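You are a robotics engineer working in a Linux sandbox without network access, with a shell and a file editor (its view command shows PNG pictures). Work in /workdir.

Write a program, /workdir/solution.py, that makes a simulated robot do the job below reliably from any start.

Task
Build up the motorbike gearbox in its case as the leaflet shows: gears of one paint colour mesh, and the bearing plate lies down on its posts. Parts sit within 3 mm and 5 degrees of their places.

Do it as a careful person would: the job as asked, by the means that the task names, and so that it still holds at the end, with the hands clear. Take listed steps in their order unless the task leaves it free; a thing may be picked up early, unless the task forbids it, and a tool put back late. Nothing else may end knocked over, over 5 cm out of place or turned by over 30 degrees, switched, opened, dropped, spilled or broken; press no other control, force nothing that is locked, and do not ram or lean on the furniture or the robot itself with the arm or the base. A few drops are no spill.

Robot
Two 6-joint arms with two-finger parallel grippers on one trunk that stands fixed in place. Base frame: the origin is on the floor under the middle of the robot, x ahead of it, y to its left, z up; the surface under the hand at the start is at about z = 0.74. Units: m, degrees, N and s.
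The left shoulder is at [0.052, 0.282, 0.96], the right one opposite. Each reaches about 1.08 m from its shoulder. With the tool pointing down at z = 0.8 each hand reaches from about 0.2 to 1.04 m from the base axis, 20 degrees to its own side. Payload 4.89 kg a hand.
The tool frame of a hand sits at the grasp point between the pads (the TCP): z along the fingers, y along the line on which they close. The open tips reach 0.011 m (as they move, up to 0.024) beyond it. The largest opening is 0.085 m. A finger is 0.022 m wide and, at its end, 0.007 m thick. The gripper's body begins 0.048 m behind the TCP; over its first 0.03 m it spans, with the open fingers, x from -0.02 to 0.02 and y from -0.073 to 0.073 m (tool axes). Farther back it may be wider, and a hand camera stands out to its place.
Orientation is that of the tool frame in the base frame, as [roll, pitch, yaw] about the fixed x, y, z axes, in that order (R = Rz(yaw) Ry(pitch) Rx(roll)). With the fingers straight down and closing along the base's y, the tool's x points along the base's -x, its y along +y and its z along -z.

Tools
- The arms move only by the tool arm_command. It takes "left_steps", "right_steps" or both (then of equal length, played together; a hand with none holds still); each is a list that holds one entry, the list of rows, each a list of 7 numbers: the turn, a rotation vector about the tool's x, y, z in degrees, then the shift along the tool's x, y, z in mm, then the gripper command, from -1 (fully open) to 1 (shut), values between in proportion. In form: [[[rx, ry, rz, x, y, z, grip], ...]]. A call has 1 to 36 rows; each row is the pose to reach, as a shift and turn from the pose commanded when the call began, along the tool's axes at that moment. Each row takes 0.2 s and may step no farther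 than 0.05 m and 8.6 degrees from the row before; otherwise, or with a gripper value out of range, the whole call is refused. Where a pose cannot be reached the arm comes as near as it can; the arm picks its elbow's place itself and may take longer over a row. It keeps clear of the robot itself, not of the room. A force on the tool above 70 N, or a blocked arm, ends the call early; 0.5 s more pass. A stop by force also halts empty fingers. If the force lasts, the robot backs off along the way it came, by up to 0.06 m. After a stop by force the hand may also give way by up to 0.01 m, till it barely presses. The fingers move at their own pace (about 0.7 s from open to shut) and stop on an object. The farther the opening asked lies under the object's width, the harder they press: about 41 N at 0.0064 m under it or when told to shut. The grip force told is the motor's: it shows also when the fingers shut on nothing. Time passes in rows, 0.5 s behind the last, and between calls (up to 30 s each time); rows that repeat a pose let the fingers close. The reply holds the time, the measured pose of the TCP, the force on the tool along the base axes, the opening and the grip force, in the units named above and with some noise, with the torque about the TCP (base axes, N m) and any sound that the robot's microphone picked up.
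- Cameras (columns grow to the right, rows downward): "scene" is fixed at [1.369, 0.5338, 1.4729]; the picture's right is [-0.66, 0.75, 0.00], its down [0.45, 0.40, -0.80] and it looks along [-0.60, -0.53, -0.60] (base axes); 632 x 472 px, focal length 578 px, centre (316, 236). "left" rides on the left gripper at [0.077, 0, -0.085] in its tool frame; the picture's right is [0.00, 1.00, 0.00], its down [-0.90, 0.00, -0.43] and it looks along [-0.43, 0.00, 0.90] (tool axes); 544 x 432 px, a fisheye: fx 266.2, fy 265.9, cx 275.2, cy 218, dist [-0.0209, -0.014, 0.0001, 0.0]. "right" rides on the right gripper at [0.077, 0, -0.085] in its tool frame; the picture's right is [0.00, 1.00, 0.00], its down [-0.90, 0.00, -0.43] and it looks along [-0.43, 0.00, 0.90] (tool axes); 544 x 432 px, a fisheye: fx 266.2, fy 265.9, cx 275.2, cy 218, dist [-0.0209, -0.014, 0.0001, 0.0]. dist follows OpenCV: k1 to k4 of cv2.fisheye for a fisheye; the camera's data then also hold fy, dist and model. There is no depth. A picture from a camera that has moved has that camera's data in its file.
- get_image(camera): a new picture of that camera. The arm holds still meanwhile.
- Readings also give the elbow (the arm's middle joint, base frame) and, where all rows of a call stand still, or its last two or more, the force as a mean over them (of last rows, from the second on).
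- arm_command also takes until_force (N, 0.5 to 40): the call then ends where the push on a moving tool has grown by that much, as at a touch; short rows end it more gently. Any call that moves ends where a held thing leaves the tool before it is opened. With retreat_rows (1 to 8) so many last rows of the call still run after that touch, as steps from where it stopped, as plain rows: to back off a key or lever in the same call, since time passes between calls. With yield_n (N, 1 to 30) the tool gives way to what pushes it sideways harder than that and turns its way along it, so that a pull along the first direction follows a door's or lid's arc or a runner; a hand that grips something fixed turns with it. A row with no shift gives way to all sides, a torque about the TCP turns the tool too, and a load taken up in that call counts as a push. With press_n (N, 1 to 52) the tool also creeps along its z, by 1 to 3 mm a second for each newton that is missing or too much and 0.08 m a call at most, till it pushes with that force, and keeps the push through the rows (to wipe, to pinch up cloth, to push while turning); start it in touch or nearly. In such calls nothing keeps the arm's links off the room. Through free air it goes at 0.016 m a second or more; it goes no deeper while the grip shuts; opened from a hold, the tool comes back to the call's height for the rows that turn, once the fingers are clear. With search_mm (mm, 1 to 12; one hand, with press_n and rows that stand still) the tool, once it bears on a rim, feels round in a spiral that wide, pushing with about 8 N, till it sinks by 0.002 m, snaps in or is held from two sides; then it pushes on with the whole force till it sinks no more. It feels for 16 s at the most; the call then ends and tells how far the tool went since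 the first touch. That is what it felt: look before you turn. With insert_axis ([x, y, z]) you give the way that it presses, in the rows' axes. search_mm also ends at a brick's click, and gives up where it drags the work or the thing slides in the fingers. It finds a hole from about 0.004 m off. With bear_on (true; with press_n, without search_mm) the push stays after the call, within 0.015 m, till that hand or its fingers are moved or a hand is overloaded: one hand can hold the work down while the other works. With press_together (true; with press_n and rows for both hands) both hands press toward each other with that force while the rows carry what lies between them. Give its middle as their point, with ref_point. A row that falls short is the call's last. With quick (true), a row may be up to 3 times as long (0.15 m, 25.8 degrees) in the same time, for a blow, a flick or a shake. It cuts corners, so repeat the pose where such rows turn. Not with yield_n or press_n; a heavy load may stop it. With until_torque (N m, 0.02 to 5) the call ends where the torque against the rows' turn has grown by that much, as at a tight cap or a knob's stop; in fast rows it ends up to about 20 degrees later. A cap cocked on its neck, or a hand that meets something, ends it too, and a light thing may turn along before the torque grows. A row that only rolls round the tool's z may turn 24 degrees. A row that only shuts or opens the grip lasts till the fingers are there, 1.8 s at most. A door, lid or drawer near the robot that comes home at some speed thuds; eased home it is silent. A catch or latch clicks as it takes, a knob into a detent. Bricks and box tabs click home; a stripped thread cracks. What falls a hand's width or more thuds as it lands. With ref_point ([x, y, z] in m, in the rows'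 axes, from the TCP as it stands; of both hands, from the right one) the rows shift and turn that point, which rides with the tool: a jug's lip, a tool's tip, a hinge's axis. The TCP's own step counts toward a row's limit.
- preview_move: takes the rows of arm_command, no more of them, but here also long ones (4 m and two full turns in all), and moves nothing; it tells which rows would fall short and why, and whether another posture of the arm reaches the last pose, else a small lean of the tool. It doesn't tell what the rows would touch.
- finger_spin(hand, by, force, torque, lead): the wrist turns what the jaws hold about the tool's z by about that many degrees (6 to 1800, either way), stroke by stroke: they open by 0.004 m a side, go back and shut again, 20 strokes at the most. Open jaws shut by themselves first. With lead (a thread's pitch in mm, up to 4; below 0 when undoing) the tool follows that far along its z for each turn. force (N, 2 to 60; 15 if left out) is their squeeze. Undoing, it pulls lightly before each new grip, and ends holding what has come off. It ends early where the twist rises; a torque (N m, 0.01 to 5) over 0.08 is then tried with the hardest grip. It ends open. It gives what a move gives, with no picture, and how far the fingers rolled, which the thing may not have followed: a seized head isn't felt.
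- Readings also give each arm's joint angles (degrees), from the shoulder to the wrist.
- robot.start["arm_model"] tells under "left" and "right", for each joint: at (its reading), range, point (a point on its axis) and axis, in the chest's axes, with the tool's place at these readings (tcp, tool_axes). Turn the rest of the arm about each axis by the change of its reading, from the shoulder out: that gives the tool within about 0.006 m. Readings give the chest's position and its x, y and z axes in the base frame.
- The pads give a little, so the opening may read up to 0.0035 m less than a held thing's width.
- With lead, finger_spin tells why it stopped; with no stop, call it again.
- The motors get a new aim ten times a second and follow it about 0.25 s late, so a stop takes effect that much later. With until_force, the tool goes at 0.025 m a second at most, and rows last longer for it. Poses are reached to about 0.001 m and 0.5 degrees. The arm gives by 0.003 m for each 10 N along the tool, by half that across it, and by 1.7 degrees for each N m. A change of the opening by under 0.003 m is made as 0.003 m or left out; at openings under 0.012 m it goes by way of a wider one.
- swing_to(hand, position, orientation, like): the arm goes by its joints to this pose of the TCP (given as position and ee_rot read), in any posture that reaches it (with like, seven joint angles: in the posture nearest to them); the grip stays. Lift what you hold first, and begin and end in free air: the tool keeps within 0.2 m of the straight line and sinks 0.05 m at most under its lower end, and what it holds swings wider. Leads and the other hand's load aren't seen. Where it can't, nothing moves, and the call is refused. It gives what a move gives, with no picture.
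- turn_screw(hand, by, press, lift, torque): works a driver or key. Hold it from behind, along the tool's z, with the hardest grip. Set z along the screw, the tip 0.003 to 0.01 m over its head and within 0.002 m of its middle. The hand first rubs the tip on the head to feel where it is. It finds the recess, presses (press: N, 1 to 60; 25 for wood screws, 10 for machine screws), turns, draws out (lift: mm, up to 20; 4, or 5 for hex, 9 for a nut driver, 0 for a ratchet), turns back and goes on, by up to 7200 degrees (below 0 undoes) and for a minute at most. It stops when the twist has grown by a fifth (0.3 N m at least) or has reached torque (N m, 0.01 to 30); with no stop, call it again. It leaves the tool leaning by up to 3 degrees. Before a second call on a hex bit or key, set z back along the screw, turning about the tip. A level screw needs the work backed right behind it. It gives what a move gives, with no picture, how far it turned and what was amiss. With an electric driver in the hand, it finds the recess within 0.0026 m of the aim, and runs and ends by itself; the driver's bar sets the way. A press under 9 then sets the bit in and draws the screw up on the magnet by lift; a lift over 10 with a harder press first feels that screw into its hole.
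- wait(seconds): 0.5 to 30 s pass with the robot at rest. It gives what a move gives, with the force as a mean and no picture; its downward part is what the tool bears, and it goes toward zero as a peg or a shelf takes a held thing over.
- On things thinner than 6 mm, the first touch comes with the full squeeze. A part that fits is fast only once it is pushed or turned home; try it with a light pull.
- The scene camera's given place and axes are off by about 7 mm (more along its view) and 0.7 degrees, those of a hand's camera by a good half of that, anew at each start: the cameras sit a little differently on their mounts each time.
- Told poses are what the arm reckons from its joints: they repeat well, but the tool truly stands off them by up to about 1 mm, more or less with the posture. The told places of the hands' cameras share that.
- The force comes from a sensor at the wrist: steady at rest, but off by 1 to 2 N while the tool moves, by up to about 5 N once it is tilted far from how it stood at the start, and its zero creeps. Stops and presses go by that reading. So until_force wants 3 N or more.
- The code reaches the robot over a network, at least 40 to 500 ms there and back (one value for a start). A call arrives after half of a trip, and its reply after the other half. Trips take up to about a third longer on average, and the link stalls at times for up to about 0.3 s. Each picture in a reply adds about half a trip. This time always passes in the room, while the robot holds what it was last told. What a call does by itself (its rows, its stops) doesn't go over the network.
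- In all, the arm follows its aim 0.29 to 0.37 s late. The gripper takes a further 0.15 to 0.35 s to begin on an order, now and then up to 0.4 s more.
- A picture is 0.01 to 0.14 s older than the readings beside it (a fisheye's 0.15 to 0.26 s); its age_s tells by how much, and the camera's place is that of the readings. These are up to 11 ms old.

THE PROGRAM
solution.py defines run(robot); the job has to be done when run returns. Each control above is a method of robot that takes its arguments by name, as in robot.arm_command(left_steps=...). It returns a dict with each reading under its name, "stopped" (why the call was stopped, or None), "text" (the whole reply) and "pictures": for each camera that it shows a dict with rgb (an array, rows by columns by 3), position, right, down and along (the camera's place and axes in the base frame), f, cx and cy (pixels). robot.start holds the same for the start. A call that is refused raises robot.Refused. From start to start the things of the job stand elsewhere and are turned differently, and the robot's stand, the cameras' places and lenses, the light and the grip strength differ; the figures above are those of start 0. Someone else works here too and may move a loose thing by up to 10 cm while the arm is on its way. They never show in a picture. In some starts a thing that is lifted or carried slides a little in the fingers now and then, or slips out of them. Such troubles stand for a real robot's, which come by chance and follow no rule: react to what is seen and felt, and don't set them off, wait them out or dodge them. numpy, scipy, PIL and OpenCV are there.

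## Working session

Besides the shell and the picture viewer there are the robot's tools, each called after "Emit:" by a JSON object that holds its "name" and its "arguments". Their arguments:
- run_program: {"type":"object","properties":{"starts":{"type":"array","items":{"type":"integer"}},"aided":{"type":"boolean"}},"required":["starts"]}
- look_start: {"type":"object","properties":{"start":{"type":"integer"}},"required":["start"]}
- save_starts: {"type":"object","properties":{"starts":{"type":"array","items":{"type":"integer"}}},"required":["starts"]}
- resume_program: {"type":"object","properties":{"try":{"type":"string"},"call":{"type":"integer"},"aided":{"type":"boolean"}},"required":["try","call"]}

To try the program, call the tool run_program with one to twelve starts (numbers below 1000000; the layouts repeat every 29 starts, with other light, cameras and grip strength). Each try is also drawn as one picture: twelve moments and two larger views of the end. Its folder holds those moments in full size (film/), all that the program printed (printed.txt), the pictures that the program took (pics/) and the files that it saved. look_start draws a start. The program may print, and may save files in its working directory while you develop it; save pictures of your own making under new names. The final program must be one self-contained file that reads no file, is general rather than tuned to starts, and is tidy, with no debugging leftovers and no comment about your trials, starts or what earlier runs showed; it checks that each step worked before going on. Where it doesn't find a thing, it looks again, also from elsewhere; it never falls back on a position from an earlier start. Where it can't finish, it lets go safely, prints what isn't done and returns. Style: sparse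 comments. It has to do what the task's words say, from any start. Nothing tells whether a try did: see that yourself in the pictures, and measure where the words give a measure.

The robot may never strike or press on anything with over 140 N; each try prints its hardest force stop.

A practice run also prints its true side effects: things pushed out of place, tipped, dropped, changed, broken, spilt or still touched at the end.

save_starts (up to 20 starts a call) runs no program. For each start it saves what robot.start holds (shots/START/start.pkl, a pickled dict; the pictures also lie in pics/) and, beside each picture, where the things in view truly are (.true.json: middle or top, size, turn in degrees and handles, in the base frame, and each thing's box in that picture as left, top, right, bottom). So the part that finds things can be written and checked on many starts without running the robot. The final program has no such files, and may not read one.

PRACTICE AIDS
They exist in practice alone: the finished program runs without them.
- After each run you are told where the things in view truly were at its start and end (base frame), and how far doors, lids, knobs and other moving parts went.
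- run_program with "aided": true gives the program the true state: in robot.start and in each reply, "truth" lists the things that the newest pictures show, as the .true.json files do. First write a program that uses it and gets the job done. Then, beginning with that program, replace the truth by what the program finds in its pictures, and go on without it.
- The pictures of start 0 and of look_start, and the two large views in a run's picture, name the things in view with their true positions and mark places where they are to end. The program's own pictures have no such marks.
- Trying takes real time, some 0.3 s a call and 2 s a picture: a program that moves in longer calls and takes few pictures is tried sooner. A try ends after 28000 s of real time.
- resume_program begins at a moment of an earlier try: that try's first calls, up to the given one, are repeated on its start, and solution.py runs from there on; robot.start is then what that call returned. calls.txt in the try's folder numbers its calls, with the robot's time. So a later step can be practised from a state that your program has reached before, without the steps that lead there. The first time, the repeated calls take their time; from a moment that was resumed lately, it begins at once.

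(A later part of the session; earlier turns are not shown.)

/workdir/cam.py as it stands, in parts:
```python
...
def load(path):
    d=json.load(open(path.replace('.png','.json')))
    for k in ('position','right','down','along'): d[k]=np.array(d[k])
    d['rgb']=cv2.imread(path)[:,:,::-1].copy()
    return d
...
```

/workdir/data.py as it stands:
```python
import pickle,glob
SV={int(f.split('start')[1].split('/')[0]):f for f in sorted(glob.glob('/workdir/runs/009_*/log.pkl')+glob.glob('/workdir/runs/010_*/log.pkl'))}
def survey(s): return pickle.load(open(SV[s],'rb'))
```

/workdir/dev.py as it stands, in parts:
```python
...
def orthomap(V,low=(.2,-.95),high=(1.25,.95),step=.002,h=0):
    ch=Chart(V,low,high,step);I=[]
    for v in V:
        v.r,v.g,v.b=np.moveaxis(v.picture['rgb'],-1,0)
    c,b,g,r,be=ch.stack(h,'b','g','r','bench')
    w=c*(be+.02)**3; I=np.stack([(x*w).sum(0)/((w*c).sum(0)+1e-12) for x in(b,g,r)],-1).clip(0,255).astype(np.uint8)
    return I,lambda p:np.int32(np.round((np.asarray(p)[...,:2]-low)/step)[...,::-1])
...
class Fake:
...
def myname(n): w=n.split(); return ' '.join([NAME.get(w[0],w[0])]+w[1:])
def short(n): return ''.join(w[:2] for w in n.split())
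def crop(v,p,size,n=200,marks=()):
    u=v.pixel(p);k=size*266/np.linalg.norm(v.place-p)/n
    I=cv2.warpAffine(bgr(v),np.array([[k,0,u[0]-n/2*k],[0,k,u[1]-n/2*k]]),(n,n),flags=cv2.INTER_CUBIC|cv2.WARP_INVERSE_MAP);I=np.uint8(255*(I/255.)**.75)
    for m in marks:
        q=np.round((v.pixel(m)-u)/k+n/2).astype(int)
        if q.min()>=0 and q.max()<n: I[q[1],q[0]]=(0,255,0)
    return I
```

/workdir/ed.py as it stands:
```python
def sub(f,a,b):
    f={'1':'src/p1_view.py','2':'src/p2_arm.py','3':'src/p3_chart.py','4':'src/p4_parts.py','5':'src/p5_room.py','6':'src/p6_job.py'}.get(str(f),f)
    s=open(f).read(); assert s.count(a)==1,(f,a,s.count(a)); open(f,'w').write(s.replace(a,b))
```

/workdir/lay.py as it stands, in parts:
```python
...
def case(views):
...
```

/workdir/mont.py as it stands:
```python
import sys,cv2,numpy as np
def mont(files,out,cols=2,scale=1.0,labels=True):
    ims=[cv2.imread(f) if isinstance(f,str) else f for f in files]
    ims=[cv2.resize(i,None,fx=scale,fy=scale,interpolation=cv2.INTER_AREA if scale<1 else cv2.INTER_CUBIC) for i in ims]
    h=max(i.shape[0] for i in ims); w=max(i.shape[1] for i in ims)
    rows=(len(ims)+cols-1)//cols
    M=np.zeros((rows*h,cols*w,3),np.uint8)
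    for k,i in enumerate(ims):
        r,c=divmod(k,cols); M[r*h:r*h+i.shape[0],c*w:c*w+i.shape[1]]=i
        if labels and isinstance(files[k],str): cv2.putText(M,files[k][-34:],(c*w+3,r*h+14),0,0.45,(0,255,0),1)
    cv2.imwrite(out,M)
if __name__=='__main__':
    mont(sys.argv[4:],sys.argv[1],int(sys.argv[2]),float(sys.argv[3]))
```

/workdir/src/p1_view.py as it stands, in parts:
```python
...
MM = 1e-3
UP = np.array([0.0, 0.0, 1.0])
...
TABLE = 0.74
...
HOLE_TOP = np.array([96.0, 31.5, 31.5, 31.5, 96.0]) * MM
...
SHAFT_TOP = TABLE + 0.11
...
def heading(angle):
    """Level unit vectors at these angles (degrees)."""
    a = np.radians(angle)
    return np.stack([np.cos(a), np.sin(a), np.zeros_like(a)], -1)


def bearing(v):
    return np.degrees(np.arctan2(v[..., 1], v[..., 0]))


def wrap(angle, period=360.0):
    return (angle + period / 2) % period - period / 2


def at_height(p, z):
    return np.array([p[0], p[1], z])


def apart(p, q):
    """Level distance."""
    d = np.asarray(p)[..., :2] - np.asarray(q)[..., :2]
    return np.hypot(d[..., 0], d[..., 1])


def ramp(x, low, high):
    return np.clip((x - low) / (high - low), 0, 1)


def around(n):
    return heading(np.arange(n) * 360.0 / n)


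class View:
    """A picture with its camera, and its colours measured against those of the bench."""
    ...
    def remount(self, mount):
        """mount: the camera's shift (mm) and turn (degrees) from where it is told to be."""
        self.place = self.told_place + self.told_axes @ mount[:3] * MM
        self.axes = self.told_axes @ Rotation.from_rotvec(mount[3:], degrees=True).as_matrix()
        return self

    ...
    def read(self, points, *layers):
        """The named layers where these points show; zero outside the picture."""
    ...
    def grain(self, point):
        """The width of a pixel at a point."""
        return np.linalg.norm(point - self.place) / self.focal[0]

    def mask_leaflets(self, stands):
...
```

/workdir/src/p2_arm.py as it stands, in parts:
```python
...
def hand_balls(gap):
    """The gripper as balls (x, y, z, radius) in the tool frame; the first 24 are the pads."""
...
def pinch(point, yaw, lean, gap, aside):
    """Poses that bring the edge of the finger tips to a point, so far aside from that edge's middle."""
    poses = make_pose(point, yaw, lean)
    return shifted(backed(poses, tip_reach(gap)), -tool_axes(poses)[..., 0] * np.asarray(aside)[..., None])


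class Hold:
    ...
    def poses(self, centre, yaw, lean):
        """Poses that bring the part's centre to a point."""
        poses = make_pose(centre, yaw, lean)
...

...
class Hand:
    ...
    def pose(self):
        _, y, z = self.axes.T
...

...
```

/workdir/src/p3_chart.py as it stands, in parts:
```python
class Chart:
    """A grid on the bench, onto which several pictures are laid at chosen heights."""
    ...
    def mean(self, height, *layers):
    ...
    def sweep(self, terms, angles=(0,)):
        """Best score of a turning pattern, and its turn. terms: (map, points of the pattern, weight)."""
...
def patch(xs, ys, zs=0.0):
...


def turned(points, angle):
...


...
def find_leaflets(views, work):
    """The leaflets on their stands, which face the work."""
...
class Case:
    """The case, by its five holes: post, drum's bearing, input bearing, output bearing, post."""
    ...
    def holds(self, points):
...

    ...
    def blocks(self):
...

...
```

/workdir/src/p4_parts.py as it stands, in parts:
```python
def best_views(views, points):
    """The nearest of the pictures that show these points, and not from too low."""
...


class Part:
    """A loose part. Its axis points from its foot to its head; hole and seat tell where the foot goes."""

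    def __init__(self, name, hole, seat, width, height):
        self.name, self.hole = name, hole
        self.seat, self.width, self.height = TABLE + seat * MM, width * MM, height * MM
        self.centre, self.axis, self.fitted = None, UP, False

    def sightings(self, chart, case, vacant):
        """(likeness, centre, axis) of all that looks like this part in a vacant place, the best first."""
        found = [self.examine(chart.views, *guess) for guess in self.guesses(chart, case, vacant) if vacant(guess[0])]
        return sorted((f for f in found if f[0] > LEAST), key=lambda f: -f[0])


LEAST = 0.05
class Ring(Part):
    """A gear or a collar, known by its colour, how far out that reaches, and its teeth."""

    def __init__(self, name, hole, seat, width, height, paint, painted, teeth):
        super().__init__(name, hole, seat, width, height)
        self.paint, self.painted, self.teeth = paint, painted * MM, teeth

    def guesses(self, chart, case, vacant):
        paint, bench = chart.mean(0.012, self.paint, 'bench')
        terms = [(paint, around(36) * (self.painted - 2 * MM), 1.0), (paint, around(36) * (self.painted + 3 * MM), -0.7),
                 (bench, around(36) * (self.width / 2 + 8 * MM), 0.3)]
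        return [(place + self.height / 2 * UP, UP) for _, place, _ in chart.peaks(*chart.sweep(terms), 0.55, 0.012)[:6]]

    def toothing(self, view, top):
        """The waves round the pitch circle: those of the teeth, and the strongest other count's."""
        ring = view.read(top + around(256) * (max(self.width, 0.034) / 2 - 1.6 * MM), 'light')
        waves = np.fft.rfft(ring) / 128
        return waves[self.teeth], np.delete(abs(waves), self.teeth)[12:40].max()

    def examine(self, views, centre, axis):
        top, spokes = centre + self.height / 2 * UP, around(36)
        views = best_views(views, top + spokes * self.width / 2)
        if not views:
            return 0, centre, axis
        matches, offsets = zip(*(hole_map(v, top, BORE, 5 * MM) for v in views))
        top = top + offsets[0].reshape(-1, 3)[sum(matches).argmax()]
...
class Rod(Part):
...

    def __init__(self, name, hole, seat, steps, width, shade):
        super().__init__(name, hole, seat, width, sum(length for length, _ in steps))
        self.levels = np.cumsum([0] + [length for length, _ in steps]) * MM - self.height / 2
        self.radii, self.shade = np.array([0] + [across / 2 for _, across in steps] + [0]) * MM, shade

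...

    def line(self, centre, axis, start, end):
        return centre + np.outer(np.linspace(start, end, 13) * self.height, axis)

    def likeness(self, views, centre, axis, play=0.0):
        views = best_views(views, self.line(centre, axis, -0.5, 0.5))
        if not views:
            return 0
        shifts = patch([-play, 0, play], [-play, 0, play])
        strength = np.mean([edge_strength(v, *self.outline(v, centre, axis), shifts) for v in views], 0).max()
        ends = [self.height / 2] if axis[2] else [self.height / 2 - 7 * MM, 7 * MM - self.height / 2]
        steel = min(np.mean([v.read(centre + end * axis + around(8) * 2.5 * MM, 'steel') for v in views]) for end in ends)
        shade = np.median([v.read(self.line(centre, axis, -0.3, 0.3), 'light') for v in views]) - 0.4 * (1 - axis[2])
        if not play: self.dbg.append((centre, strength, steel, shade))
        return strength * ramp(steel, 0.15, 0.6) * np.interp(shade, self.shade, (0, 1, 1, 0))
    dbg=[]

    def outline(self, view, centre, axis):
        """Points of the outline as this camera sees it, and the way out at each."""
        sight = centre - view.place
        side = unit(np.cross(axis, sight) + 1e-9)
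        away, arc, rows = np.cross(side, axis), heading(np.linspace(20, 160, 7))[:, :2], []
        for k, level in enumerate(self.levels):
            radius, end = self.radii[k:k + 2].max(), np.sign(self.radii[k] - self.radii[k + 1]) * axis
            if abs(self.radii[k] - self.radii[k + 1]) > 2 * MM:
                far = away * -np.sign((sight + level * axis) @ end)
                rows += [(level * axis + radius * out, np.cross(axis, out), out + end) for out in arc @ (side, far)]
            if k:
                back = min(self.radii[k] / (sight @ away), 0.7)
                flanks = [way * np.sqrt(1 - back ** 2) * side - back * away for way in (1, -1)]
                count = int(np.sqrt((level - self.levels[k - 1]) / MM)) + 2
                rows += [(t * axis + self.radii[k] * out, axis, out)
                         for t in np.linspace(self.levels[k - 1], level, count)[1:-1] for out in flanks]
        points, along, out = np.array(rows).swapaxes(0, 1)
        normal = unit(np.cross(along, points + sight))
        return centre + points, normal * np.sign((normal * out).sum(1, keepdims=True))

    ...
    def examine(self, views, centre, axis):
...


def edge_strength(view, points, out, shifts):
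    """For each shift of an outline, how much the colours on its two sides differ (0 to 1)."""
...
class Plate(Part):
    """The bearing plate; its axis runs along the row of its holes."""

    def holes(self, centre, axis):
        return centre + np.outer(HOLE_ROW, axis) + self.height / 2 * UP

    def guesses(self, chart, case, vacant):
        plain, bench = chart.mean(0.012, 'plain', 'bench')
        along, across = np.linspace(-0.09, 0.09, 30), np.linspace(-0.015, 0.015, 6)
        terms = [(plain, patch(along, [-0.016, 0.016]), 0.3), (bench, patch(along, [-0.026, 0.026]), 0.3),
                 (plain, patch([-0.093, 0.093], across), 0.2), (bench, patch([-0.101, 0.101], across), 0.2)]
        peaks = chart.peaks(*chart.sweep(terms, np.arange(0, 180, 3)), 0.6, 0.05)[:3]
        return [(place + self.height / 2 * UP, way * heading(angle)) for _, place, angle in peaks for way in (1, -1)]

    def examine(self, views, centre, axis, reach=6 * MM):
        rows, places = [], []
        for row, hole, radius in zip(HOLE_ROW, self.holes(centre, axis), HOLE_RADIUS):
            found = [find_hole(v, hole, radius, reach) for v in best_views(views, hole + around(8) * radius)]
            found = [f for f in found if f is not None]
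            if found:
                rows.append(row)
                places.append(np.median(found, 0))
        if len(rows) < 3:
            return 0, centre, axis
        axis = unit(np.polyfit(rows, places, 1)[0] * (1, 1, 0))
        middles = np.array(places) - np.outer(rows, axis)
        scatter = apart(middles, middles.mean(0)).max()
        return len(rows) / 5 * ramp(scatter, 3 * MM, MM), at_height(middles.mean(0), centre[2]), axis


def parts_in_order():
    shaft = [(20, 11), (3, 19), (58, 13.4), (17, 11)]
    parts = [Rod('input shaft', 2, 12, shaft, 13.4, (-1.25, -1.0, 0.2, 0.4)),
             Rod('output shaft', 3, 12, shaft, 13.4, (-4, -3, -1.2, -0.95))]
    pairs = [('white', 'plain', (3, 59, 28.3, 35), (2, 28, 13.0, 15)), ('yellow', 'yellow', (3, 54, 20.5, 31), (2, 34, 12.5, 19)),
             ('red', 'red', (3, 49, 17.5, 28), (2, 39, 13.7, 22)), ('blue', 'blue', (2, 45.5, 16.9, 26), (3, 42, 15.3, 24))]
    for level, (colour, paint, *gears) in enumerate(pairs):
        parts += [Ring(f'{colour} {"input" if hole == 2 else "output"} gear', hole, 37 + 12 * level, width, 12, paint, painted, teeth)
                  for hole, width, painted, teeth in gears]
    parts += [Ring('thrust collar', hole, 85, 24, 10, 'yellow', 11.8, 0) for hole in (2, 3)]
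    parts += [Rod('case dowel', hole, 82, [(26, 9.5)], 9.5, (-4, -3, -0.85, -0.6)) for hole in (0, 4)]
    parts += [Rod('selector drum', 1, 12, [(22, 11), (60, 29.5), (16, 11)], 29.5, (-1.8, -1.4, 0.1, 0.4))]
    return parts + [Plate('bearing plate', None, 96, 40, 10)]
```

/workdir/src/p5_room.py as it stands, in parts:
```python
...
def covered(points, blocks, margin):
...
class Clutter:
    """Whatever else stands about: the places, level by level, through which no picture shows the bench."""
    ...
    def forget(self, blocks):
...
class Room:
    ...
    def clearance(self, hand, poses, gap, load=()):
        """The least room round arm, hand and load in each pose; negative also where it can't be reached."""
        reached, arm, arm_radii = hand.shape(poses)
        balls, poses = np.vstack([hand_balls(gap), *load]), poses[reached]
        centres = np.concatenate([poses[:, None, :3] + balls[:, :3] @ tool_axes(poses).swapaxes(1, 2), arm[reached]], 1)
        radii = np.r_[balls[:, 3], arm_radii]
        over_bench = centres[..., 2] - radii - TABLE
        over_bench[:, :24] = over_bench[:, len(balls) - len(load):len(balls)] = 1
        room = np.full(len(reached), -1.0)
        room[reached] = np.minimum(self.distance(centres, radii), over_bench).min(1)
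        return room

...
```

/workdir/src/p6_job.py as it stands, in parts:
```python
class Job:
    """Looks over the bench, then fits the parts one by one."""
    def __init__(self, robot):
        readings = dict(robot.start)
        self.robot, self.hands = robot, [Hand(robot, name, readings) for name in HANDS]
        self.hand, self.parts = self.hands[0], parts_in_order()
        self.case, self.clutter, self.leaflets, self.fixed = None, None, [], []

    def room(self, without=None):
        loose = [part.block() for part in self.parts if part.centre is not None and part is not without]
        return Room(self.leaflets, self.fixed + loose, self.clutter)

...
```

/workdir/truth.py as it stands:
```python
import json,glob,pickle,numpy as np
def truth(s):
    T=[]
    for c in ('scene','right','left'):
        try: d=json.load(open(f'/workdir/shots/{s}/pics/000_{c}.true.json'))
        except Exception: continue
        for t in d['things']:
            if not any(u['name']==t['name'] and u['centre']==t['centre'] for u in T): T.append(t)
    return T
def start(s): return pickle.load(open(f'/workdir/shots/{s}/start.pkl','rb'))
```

```bash
cd /workdir && python3 - <<'E'
from ed import *
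s=open('src/p4_parts.py').read()
a=s.index("class Part:"); b=s.index("class Ring(Part):")
s=s[:a]+'''class Part:
    """A loose part. Its axis points from its foot to its head; hole and seat tell where the foot goes."""
    bite, offsets, lying, push = 3.5 * MM, (), False, 0

    def __init__(self, name, hole, seat, width, height):
        self.name, self.hole = name, hole
        self.seat, self.width, self.height = TABLE + seat * MM, width * MM, height * MM
        self.centre, self.axis, self.last_seen, self.fitted = None, UP, None, False
        self.mouth, self.misleads = SHAFT_TOP, []

    def sightings(self, chart, case, vacant):
        """(likeness, centre, axis) of all that looks like this part in a vacant place, the best first."""
        found = [self.examine(chart.views, *guess) for guess in self.guesses(chart, case, vacant)]
        found = [(like * ramp(apart(centre, case.middle), 1.0, 0.35), centre, axis) for like, centre, axis in found]
        return sorted((f for f in found if f[0] > 0.25), key=lambda f: -f[0])

    def place_in(self, case):
        """Where its centre belongs."""
        return at_height(case.holes[self.hole], self.seat + self.height / 2)

    def block(self):
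        return block(self.centre, self.centre, self.width / 2, self.centre[2] + self.height / 2)

    def yaws(self):
        return np.arange(0, 360, 10)

    def pinches(self, leans, offsets):
        yaw, lean, offset = patch(self.yaws(), leans, offsets).T
        point = self.centre + (self.bite - self.height / 2) * UP
        return pinch(point + heading(yaw) * offset[:, None], yaw, lean, self.width, 7 * MM * np.clip(lean / 20, -1, 1))

    def grasps(self):
        """Groups of poses in which the pads close on it, the handiest first."""
        yield self.pinches(0, 0)
        for lean in range(0, 55, 5):
            yield self.pinches((lean, -lean), (0, *self.offsets))

    def seatings(self, hold, case):
        """Poses in which it sits in its place, the handiest first."""
        yaws = case.angle + np.array([0, 180, 10, 190, -10, 170] if hold.upright_lean == 0 else [])
        return hold.poses(self.place_in(case), yaws, 0)

    def touches(self, case):
        """Where the finger tips bear on it once it is fitted, and at which opening."""
        return [(self.place_in(case) + self.height / 2 * UP, 0.0)]


'''+s[b:]
open('src/p4_parts.py','w').write(s)
sub(4,"""        return [(place + self.height / 2 * UP, UP) for _, place, _ in chart.peaks(*chart.sweep(terms), 0.55, 0.012)[:6]]
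""","""        score, turn = chart.sweep(terms)
        return [(place + (self.height / 2 + case.floors(place)[0]) * UP, UP)
                for _, place, _ in chart.peaks(score * vacant, turn, 0.55, 0.012)[:6]]

    def balls(self):
        return np.c_[self.centre + around(12) * (self.width - self.height) / 2, np.full(12, self.height / 2)]

    def touches(self, case):
        return [(self.place_in(case) + self.height / 2 * UP, 0.018)]
""")
s=open('src/p4_parts.py').read()
a=s.index("    def __init__(self, name, hole, seat, steps"); b=s.index("    def line(self")
s=s[:a]+'''    def __init__(self, name, hole, seat, steps, width, bite, shade):
        super().__init__(name, hole, seat, width, sum(length for length, _ in steps))
        self.levels = np.cumsum([0] + [length for length, _ in steps]) * MM - self.height / 2
        self.radii, self.shade = np.array([0] + [across / 2 for _, across in steps] + [0]) * MM, shade
        self.bite, self.mouth, self.long = bite * MM, TABLE + HOLE_TOP[hole], len(steps) > 1
        if not self.long:
            self.offsets, self.push = (6 * MM, -6 * MM), 50

    @property
    def lying(self):
        return self.axis[2] < 0.5

    def block(self):
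        if not self.lying:
            return super().block()
        ends = self.line(self.centre, self.axis, -0.45, 0.45)
        return block(ends[0], ends[-1], self.width / 2, self.centre[2] + self.radii.max())

    def balls(self):
        along = np.linspace(-1, 1, 13) * (self.height / 2 - self.radii[1])
        radii = np.minimum(self.radii[np.searchsorted(self.levels, along)], self.height / 2 - abs(along))
        return np.c_[self.centre + np.outer(along, self.axis), radii]

    def grasps(self):
        """A lying one is taken with the hand leaning over its head, so that a quarter turn stands it up."""
        if not self.lying:
            yield from super().grasps()
            return
        point = self.centre + self.axis * 7 * MM - UP * min(self.width / 2 - 1.5 * MM, 10 * MM)
        for lean in (55, 50, 60, 45, 40, 35, 65, 0, 10, 20, 30):
            yield pinch(point, bearing(self.axis) + np.array([0, 180]), np.array([-lean, lean]), self.width,
                        np.array([-11, 11]) * MM * min(lean / 20, 1))

    def seatings(self, hold, case):
        if not self.long:
            return super().seatings(hold, case)
        turns = sorted(np.arange(0, 360, 15), key=lambda turn: abs(wrap(turn, 180)))
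        return hold.poses(self.place_in(case), case.angle + np.array(turns), hold.upright_lean)

    def guesses(self, chart, case, vacant):
        tip, both, standing, lying = self.radii[1], np.array([-1, 1]), [], []
        vacant = vacant * (ndimage.uniform_filter(chart.mean(0.012, 'plain', 'bench')[1], int(0.06 / chart.step)) > 0.15)
        for height, layer in ((0.101, 'plain'), (0.101, 'steel')) if self.long else ((0.012, 'steel'), (0.024, 'steel')):
            top, = chart.mean(height, layer)
            score, turn = chart.sweep([(top, around(12) * tip / 2, 1), (top, around(36) * (tip + 5 * MM), -1)])
            for _, place, _ in chart.peaks(score * vacant, turn, 0.15, 0.008)[:16]:
                floors = {0.0, 6 * MM} if 'shaft' in self.name else case.floors(place)
                standing += [(place + (self.height / 2 + floor) * UP, UP) for floor in floors]
        steel, = chart.mean(0.015 if self.width > 0.02 else 0.006, 'steel')
        along = np.outer(both, self.height / 2 - np.arange(3, 13) * MM).ravel()
        score, turn = chart.sweep([(steel, patch(along, both * tip / 2), 1), (steel, patch(along, both * (tip + 4 * MM)), -0.7),
                                   (steel, patch(both * (self.height / 2 + 4 * MM), 0), -0.3)], np.arange(0, 180, 5))
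        for _, place, angle in chart.peaks(score * vacant, turn, 0.4, 0.012)[:10]:
            lying.append((place + (self.width / 4 + self.radii.max() / 2 + case.floors(place)[0]) * UP, heading(angle)))
        guesses = []
        for group, count in ((standing, 8), (lying, 3)):
            guesses += sorted(group, key=lambda g: -self.likeness(chart.views, *g, 2 * MM))[:count]
        return guesses + [(centre, -axis) for centre, axis in guesses if not axis[2] and self.long]

'''+s[b:]
s=s.replace("        if not play: self.dbg.append((centre, strength, steel, shade))\n","").replace("    dbg=[]\n","")
open('src/p4_parts.py','w').write(s)
sub(4,'''    def holes(self, centre, axis):
''','''    bite, offsets, push = 2.5 * MM, (0.02, -0.02, 0.04, -0.04), 20

    def place_in(self, case):
        return at_height(case.middle, self.seat + self.height / 2)

    def block(self):
        ends = self.holes(self.centre, self.axis)
        return block(ends[0], ends[-1], 0.022, ends[0, 2])

    def balls(self):
        grid = patch(np.linspace(-0.091, 0.091, 16), (-0.015, 0, 0.015))
        return np.c_[self.centre + turned(grid, bearing(self.axis)), np.full(len(grid), self.height / 2)]

    def yaws(self):
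        return bearing(self.axis) + np.array([0, 180])

    def seatings(self, hold, case):
        yaws = [hold.pose[3] + case.angle - hold.angle] if hold.upright_lean == 0 else []
        return hold.poses(self.place_in(case), yaws, 0)

    def touches(self, case):
        return [(case.holes[k] + self.height * UP, 0.018) for k in (0, 4)]

    def holes(self, centre, axis):
''')
sub(4,'''row of its holes."""

    bite''','''row of its holes."""
    bite''')
sub(4,"""        peaks = chart.peaks(*chart.sweep(terms, np.arange(0, 180, 3)), 0.6, 0.05)[:3]
""","""        score, turn = chart.sweep(terms, np.arange(0, 180, 3))
        peaks = chart.peaks(score * vacant, turn, 0.6, 0.05)[:3]
""")
sub(4,"shaft, 13.4, (-1.25","shaft, 13.4, 52, (-1.25")
sub(4,"shaft, 13.4, (-4,","shaft, 13.4, 52, (-4,")
sub(4,"hole, 82, [(26, 9.5)], 9.5, (","hole, 84, [(26, 10)], 10, 16, (")
sub(4,"(16, 11)], 29.5, (","(16, 11)], 29.5, 68, (")
sub(5,"np.vstack([hand_balls(gap), *load])","np.vstack([hand_balls(gap), *load])")
E
cat >> src/p6_job.py <<'E'

    def sightings(self, part, chart):
        """Where a chart shows the part, apart from the case, the rack and the other parts."""
        taken = [other.block() for other in self.parts if other.centre is not None and other is not part]
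        taken += self.rack() * ('shaft' not in part.name)
        vacant = ~covered(chart.points, taken, 4 * MM) & ~self.case.holds(chart.points)
        return [found[1:] for found in part.sightings(chart, self.case, vacant)]

    def rack(self):
        """The rack runs on from the input shaft past the output shaft."""
        first, second = (part.centre for part in self.parts[:2])
        if self.rack_block is None and first is not None and second is not None and apart(first, second) < 0.06:
            way = heading(bearing(second - first))
            return [block(first - 0.005 * way, first + 0.205 * way, 0.022, TABLE + 0.022)]
        return self.rack_block or []

    def take_stock(self, views):
        self.leaflets = find_leaflets(views, self.case.middle)
        views = [view.mask_leaflets(self.leaflets) for view in views]
        chart = Chart(views, self.case.middle - 0.46, self.case.middle + 0.46, 2 * MM)
        for k in (15, *range(2, 12), 1, 14, 0, 12, 13):
            part = self.parts[k]
            found = self.sightings(part, chart)
            if k == 0 and self.parts[1].centre is not None:
                part.last_seen = self.parts[1].centre
                found = [f for f in found if apart(f[0], part.last_seen) < 0.06]
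            if found:
                part.centre, part.axis = found[0]
        self.clutter = Clutter(Chart(views, (0.25, -0.85), (1.2, 0.85), 4 * MM), self.case)
        self.clutter.forget(self.room().blocks)
E
python3 - <<'E'
from ed import *
sub(6,"self.fixed + loose,","self.fixed + self.rack() + loose,")
sub(6,"self.leaflets, self.fixed = None, None, [], []","self.rack_block, self.leaflets, self.fixed = None, None, None, [], []")
E
cat >> dev.py <<'E'
CAL={int(f.split('start')[1].split('/')[0]):f for f in sorted(glob.glob('/workdir/runs/016_*/log.pkl')+glob.glob('/workdir/cal/*start*/log.pkl'))}
def job(s):
    d=pickle.load(open(CAL[s],'rb'));j=Job(Fake());j.case=Case(*d['case']);j.leaflets=d['leaf'];j.fixed=j.case.blocks()
    V=[]
    for h in j.hands:
        h.case=j.case;h.mount=d['mount'][h.name];P=[p for n,p in d['views'] if n==h.name];W=[View(p) for p in P[:6]];h.tint=np.median([v.tint for v in W],0)
        V+=[v.remount(h.mount) for v in W+[View(p,h.tint) for p in P[6:]]]
    return j,V
E
cat > t6.py <<'E'
from dev import *
I=[]
for s in map(int,sys.argv[1:]) if len(sys.argv)>1 else sorted(CAL):
    j,V=job(s);t0=time.time();B=j.leaflets;j.take_stock(V);T=truth(s%29);o=[]
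    for p in j.parts:
        e=99 if p.centre is None else min(np.linalg.norm(p.centre-t['centre']) for t in T if myname(t['name'])==p.name)
        if e>.0028: o.append('%s %s'%(short(p.name),'none' if e==99 else '%.1f %s%s'%(e*1e3,p.centre,'_'*int(p.lying))))
    print(s,'%.0fs'%(time.time()-t0),len(B),len(j.leaflets),' | '.join(o))
    M,px=orthomap(V,(.25,-.85),(1.2,.85),.004);h=j.clutter.solid.sum(0);M[h>0]=np.array([(0,0,0),(255,0,0),(255,255,0),(0,255,0),(0,255,255),(0,0,255)])[h[h>0]];I.append(M)
    pickle.dump((j.leaflets,j.clutter.solid),open('v/stock%d.pkl'%s,'wb'))
I+=[I[0]*0]*(-len(I)%3)
cv2.imwrite('v/a.png',np.vstack([np.hstack(I[k:k+3]) for k in range(0,len(I),3)]))
E
rm -f v/a.png; python3 t6.py
```

```text
4 20s 3 3 
5 17s 3 3 sedr 407.2 [ 0.957 -0.003  0.755]_
11 20s 3 3 cado none
18 20s 3 3 
21 18s 3 3 
28 18s 3 3 
```

View /workdir/v/a.png

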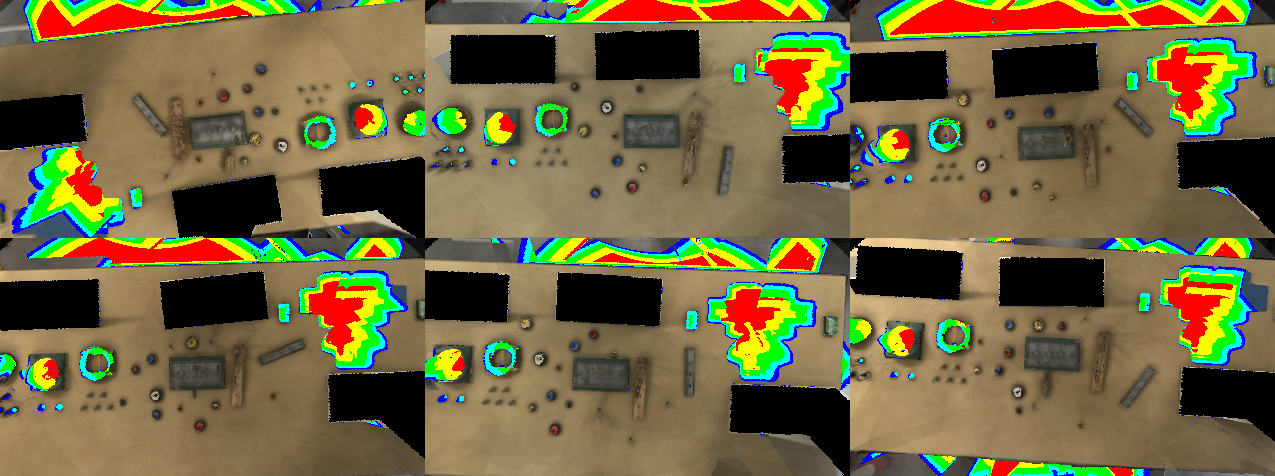

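```bash
cd /workdir && rm -f v/a.png; python3 - <<'E'
from dev import *
I=[]
for s,k,c in((5,14,(.623,.227,.789)),(11,12,(.731,.154,.753)),(11,12,(.873,-.247,.753)),(21,14,(.932,-.155,.789))):
    j,V=job(s);[v.mask_leaflets(j.leaflets) for v in V];p=j.parts[k];c=np.array(c)
    B=best_views(V,p.line(c,UP,-.5,.5));print(len(B),p.examine(V,c,UP))
    ch=Chart(V,c-.04,c+.04,.002)
    for h,l in ((0.101, 'plain'), (0.101, 'steel')) if p.long else ((0.012, 'steel'), (0.024, 'steel')):
        top,=ch.mean(h,l);sc,_=ch.sweep([(top, around(12) * .0027, 1), (top, around(36) * .0105, -1)]);print(l,sc[18:23,18:23].max())
    W=sorted(V,key=lambda v:v.grain(c)+(v.read(c,'clear')<.5))
    I.append(np.hstack([crop(v,c,.13 if p.long else .06,180,p.outline(v,c,UP)[0]) for v in W[:7]]))
cv2.imwrite('v/a.png',np.vstack(I))
E
```

```text
4 (np.float64(0.6967868208885193), array([0.623, 0.228, 0.789]), array([0., 0., 1.]))
plain 0.5311005115509033
steel 0.5381134748458862
5 (np.float64(0.3162517249584198), array([0.73 , 0.155, 0.753]), array([0., 0., 1.]))
steel 0.6069743633270264
steel 0.4079846143722534
5 (np.float64(0.8666761517524719), array([ 0.873, -0.247,  0.753]), array([0., 0., 1.]))
steel 0.7834121584892273
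steel 0.7268427014350891
5 (np.float64(0.6628400087356567), array([ 0.932, -0.155,  0.789]), array([0., 0., 1.]))
plain 0.8415558338165283
steel 0.6891089677810669
```

View /workdir/v/a.png

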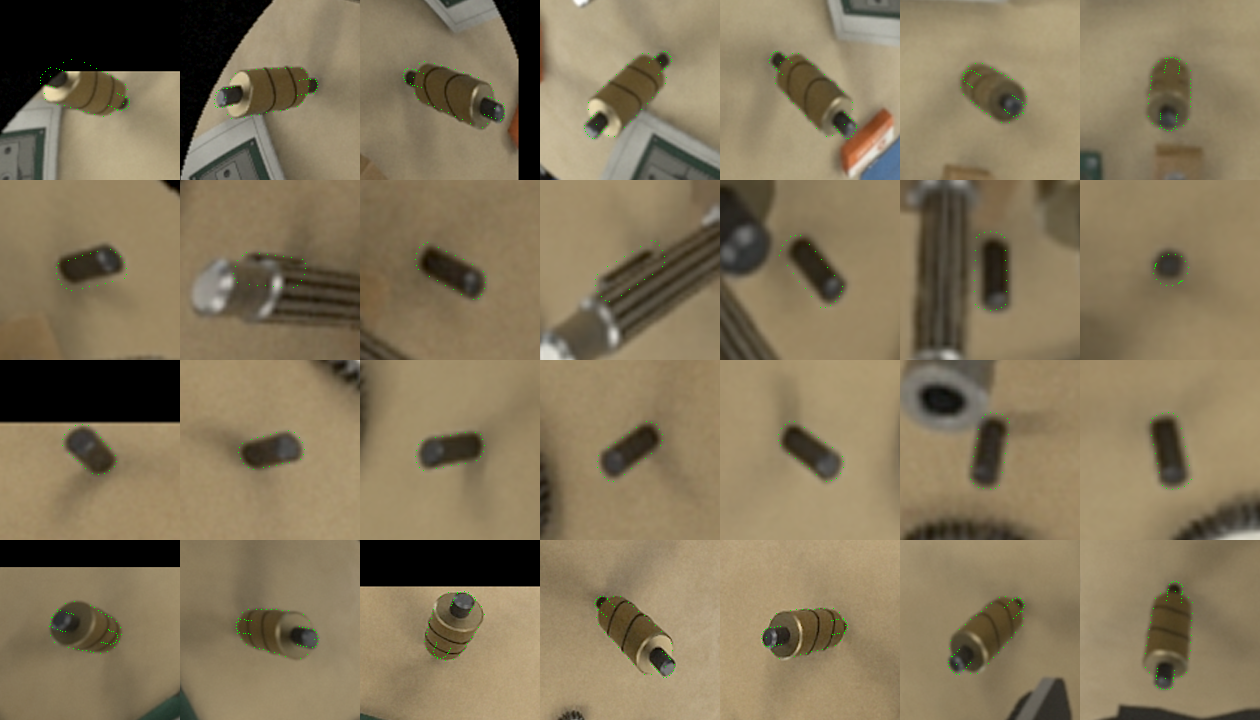

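```bash
cd /workdir && python3 - <<'E'
from dev import *
j,V=job(5);[v.mask_leaflets(j.leaflets) for v in V];p=j.parts[14];c=np.array((.623,.227,.789))
ch=Chart(V,j.case.middle-.46,j.case.middle+.46,.002)
vac=(ndimage.uniform_filter(ch.mean(0.012, 'plain', 'bench')[1], 30) > 0.15)&~j.case.holds(ch.points)
for l in('plain','steel'):
    top,=ch.mean(.101,l);sc,t=ch.sweep([(top, around(12) * .0027, 1), (top, around(36) * .0105, -1)])
    print([(round(float(a),2),*np.round(b[:2],2).tolist()) for a,b,_ in ch.peaks(sc*vac,t,.15,.008)[:20]])
print(p.sightings(ch,j.case,vac))
E
```

```text
[(0.97, 0.72, 0.23), (0.95, 0.77, 0.22), (0.81, 0.43, -0.3), (0.78, 0.39, 0.14), (0.77, 0.46, -0.3), (0.65, 0.52, 0.24), (0.65, 0.53, -0.34), (0.65, 1.17, -0.41), (0.64, 0.38, -0.41), (0.63, 0.36, 0.02), (0.63, 0.39, -0.08), (0.61, 0.36, 0.05), (0.61, 0.33, -0.41), (0.59, 1.1, 0.51), (0.59, 0.36, 0.07), (0.59, 0.32, 0.5), (0.55, 0.62, 0.22), (0.55, 0.37, -0.17), (0.53, 0.38, -0.22), (0.52, 0.52, 0.44)]
[(0.94, 0.72, 0.23), (0.81, 0.43, -0.3), (0.77, 0.77, 0.22), (0.76, 0.39, 0.14), (0.75, 0.46, -0.3), (0.68, 0.53, -0.34), (0.68, 0.52, 0.24), (0.66, 0.36, 0.02), (0.64, 0.36, 0.05), (0.64, 0.39, -0.09), (0.63, 0.38, -0.41), (0.62, 0.36, 0.07), (0.6, 0.33, -0.41), (0.6, 0.89, -0.4), (0.59, 0.32, 0.5), (0.58, 1.1, 0.51), (0.55, 1.19, -0.41), (0.55, 0.89, -0.36), (0.54, 0.36, 0.1), (0.54, 0.62, 0.22)]
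[(np.float64(0.5037040710449219), array([ 0.957, -0.003,  0.755]), array([-0.878,  0.478,  0.   ])), (np.float64(0.4868391156196594), array([0.951, 0.   , 0.755]), array([ 0.874, -0.486,  0.   ])), (np.float64(0.3683335781097412), array([ 0.831, -0.077,  0.755]), array([0.959, 0.283, 0.   ])), (np.float64(0.30963703989982605), array([0.876, 0.212, 0.755]), array([-0.983,  0.184,  0.   ])), (np.float64(0.28734174370765686), array([0.876, 0.212, 0.755]), array([ 0.983, -0.184,  0.   ])), (np.float64(0.2799914479255676), array([0.719, 0.23 , 0.789]), array([0., 0., 1.]))]
```

```bash
cd /workdir && python3 - <<'E'
from ed import *
sub(4,"""        for height, layer in ((0.101, 'plain'), (0.101, 'steel')) if self.long else ((0.012, 'steel'), (0.024, 'steel')):
            top, = chart.mean(height, layer)
            score, turn = chart.sweep([(top, around(12) * tip / 2, 1), (top, around(36) * (tip + 5 * MM), -1)])
            for _, place, _ in chart.peaks(score * vacant, turn, 0.15, 0.008)[:16]:
                floors = {0.0, 6 * MM} if 'shaft' in self.name else case.floors(place)
                standing += [(place + (self.height / 2 + floor) * UP, UP) for floor in floors]
""","""        cuts = ((0.101, 'plain'), (0.101, 'steel')) if self.long else ((0.012, 'steel'), (0.024, 'steel'))
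        cut = np.mean([chart.mean(*c)[0] for c in cuts], 0)
        score, turn = chart.sweep([(cut, around(12) * tip / 2, 1), (cut, around(36) * (tip + 5 * MM), -1)])
        for _, place, _ in chart.peaks(score * vacant, turn, 0.15, 0.008)[:50]:
            floors = (0.0, 6 * MM) if 'shaft' in self.name else case.floors(place)
            standing += [(place + (self.height / 2 + floor) * UP, UP) for floor in floors]
""")
s=open('src/p4_parts.py').read()
a=s.index("        shifts = patch([-play"); b=s.index("    def outline(")
s=s[:a]+'''        shifts, found = np.unique(patch([-play, 0, play], [-play, 0, play]), axis=0), []
        ends = [self.height / 2] if axis[2] else [self.height / 2 - 7 * MM, 7 * MM - self.height / 2]
        for view in views:
            strength = edge_strength(view, *self.outline(view, centre, axis), shifts).max()
            steel = min(view.read(centre + end * axis + around(8) * 2.5 * MM, 'steel').mean() for end in ends)
            shade, bench = view.read(self.line(centre, axis, -0.3, 0.3), 'light', 'bench')
            found.append((strength, steel, np.median(shade) - 0.4 * (1 - axis[2]), bench.mean()))
        strength, steel, shade, bench = self.dbg = np.median(found, 0)
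        return strength * ramp(steel, 0.15, 0.6) * np.interp(shade, self.shade, (0, 1, 1, 0))

'''+s[b:]
open('src/p4_parts.py','w').write(s)
from dev import *
for s in sorted(CAL):
    j,V=job(s);[v.mask_leaflets(j.leaflets) for v in V];p=j.parts[14];T=truth(s)
    ch=Chart(V,j.case.middle-.46,j.case.middle+.46,.002);o=[]
    vac=~j.case.holds(ch.points)&~covered(ch.points,[block(t['centre'],t['centre'],t['size'][1]/2,0) for t in T if 'gear' in t['name'] or 'output shaft'==t['name']],.004)
    for l,c,a in p.sightings(ch,j.case,vac)[:3]:
        p.likeness(V,c,a);o.append('%.2f %d %s %s'%(l,1e3*min(np.linalg.norm(c-t['centre']) for t in T if 'drum' in t['name']),'_|'[int(a[2])],p.dbg.round(2)))
    print(s,' ; '.join(o))
E
```

```text
4 0.59 0 _ [ 0.59  0.79 -0.79  0.82] ; 0.53 0 _ [ 0.53  0.78 -0.79  0.82] ; 0.41 95 _ [ 0.41  0.65 -0.35  0.77]
5 0.69 0 | [ 0.69  0.92 -0.91  0.12] ; 0.49 407 _ [ 0.49  0.79 -0.5   0.69] ; 0.48 400 _ [ 0.48  0.72 -0.42  0.72]
11 0.60 0 | [ 0.6   0.99 -1.12  0.19] ; 0.51 6 | [ 0.51  1.   -1.1   0.17] ; 0.31 72 | [ 0.32  0.58 -0.94  0.69]
18 0.66 0 | [ 0.66  1.   -0.98  0.07] ; 0.47 284 _ [ 0.46  0.93 -0.45  0.98] ; 0.47 280 _ [ 0.47  0.88 -0.4   0.88]
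21 0.71 0 | [ 0.71  1.   -0.98  0.15] ; 0.54 323 _ [ 0.54  0.64 -0.68  0.73] ; 0.27 253 | [ 0.27  0.97 -0.78  0.72]
28 0.56 0 _ [ 0.56  0.71 -1.06  0.85] ; 0.53 1 _ [ 0.53  0.69 -1.05  0.85] ; 0.40 225 _ [ 0.4   0.96 -0.4   0.92]
```

```bash
cd /workdir && cat > t7.py <<'E'
from dev import *
k=int(sys.argv[1])
for s in sorted(CAL):
    j,V=job(s);[v.mask_leaflets(j.leaflets) for v in V];p=j.parts[k];T=truth(s)
    ch=Chart(V,j.case.middle-.46,j.case.middle+.46,.002);o=[]
    vac=~j.case.holds(ch.points)&~covered(ch.points,[block(t['centre'],t['centre'],t['size'][1]/2,0) for t in T if 'gear' in t['name'] or 'output shaft'==t['name']],.004)
    for l,c,a in p.sightings(ch,j.case,vac)[:4]:
        p.likeness(V,c,a);o.append('%.2f %d %s %s'%(l,1e3*min(np.linalg.norm(c-t['centre']) for t in T if p.name==t['name']),'_|'[int(a[2])],p.dbg.round(2)))
    print(s,' ; '.join(o))
E
python3 - <<'E'
from ed import *
s=open('src/p4_parts.py').read()
a=s.index("        ends = [self.height / 2] if"); b=s.index("    def outline(")
s=s[:a]+'''        ends = centre + np.outer([1] if axis[2] else [1, -1], axis) * (self.height / 2 - 7 * MM * (1 - axis[2]))
        beside = np.outer([1, -1], np.cross(axis, UP)) * 11 * MM
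        for view in views:
            strength = edge_strength(view, *self.outline(view, centre, axis), shifts).max()
            steel = view.read(ends[:, None] + around(8) * 2.5 * MM, 'steel').mean(1)
            steel *= 1 - view.read(ends[:, None] + beside, 'steel').mean(1) * (1 - axis[2])
            shade = np.median(view.read(self.line(centre, axis, -0.3, 0.3), 'light')) - 0.4 * (1 - axis[2])
            found.append((strength, steel.min(), shade))
        strength, steel, shade = self.dbg = np.median(found, 0)
        return strength * ramp(steel, 0.15, 0.6) * np.interp(shade, self.shade, (0, 1, 1, 0))

'''+s[b:]
open('src/p4_parts.py','w').write(s)
E
python3 t7.py 14 & python3 t7.py 12 > v/o.txt; wait; cat v/o.txt
```

```text
4 0.59 0 _ [ 0.59  0.79 -0.79] ; 0.53 0 _ [ 0.53  0.78 -0.79] ; 0.41 95 _ [ 0.41  0.65 -0.35] ; 0.32 198 | [ 0.32  0.65 -0.68]
5 0.69 0 | [ 0.69  0.92 -0.91] ; 0.49 407 _ [ 0.49  0.79 -0.5 ] ; 0.48 400 _ [ 0.48  0.72 -0.42] ; 0.38 370 _ [ 0.38  0.66 -0.35]
11 0.60 0 | [ 0.6   0.99 -1.12] ; 0.51 6 | [ 0.51  1.   -1.1 ] ; 0.31 72 | [ 0.32  0.58 -0.94] ; 0.27 275 _ [ 0.53  0.38 -0.31]
18 0.66 0 | [ 0.66  1.   -0.98] ; 0.47 284 _ [ 0.46  0.93 -0.45] ; 0.32 280 _ [ 0.47  0.46 -0.4 ] ; 0.27 118 | [ 0.27  0.61 -0.77]
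21 0.71 0 | [ 0.71  1.   -0.98] ; 0.39 323 _ [ 0.54  0.47 -0.68] ; 0.27 253 | [ 0.27  0.97 -0.78]
28 0.56 0 _ [ 0.56  0.71 -1.06] ; 0.53 1 _ [ 0.53  0.69 -1.05] ; 0.40 225 _ [ 0.4   0.96 -0.4 ] ; 0.39 225 _ [ 0.39  0.94 -0.41]
4 0.77 0 | [ 0.77  0.88 -1.32] ; 0.76 0 | [ 0.76  0.64 -1.1 ] ; 0.62 145 | [ 0.62  0.65 -1.66] ; 0.59 126 | [ 0.59  0.61 -1.51]
5 0.73 0 | [ 0.73  1.   -0.92] ; 0.65 96 | [ 0.65  0.86 -1.38] ; 0.56 6 | [ 0.56  0.99 -1.04] ; 0.50 273 | [ 0.53  0.59 -1.06]
11 0.87 0 | [ 0.87  0.76 -1.24] ; 0.48 1 | [ 0.76  0.44 -1.33]
18 0.85 0 | [ 0.85  0.98 -1.04] ; 0.77 0 _ [ 0.77  0.95 -1.56] ; 0.67 75 | [ 0.67  0.83 -1.46] ; 0.51 185 | [ 0.51  0.99 -0.94]
21 0.59 290 | [ 0.59  0.79 -1.65] ; 0.44 0 | [ 0.86  0.38 -1.38] ; 0.27 0 | [ 0.91  0.26 -1.21]
28 0.81 0 | [ 0.81  0.96 -1.25] ; 0.77 1 | [ 0.77  0.98 -1.38] ; 0.45 120 | [ 0.45  0.96 -1.15] ; 0.37 133 | [ 0.37  0.97 -1.08]
```

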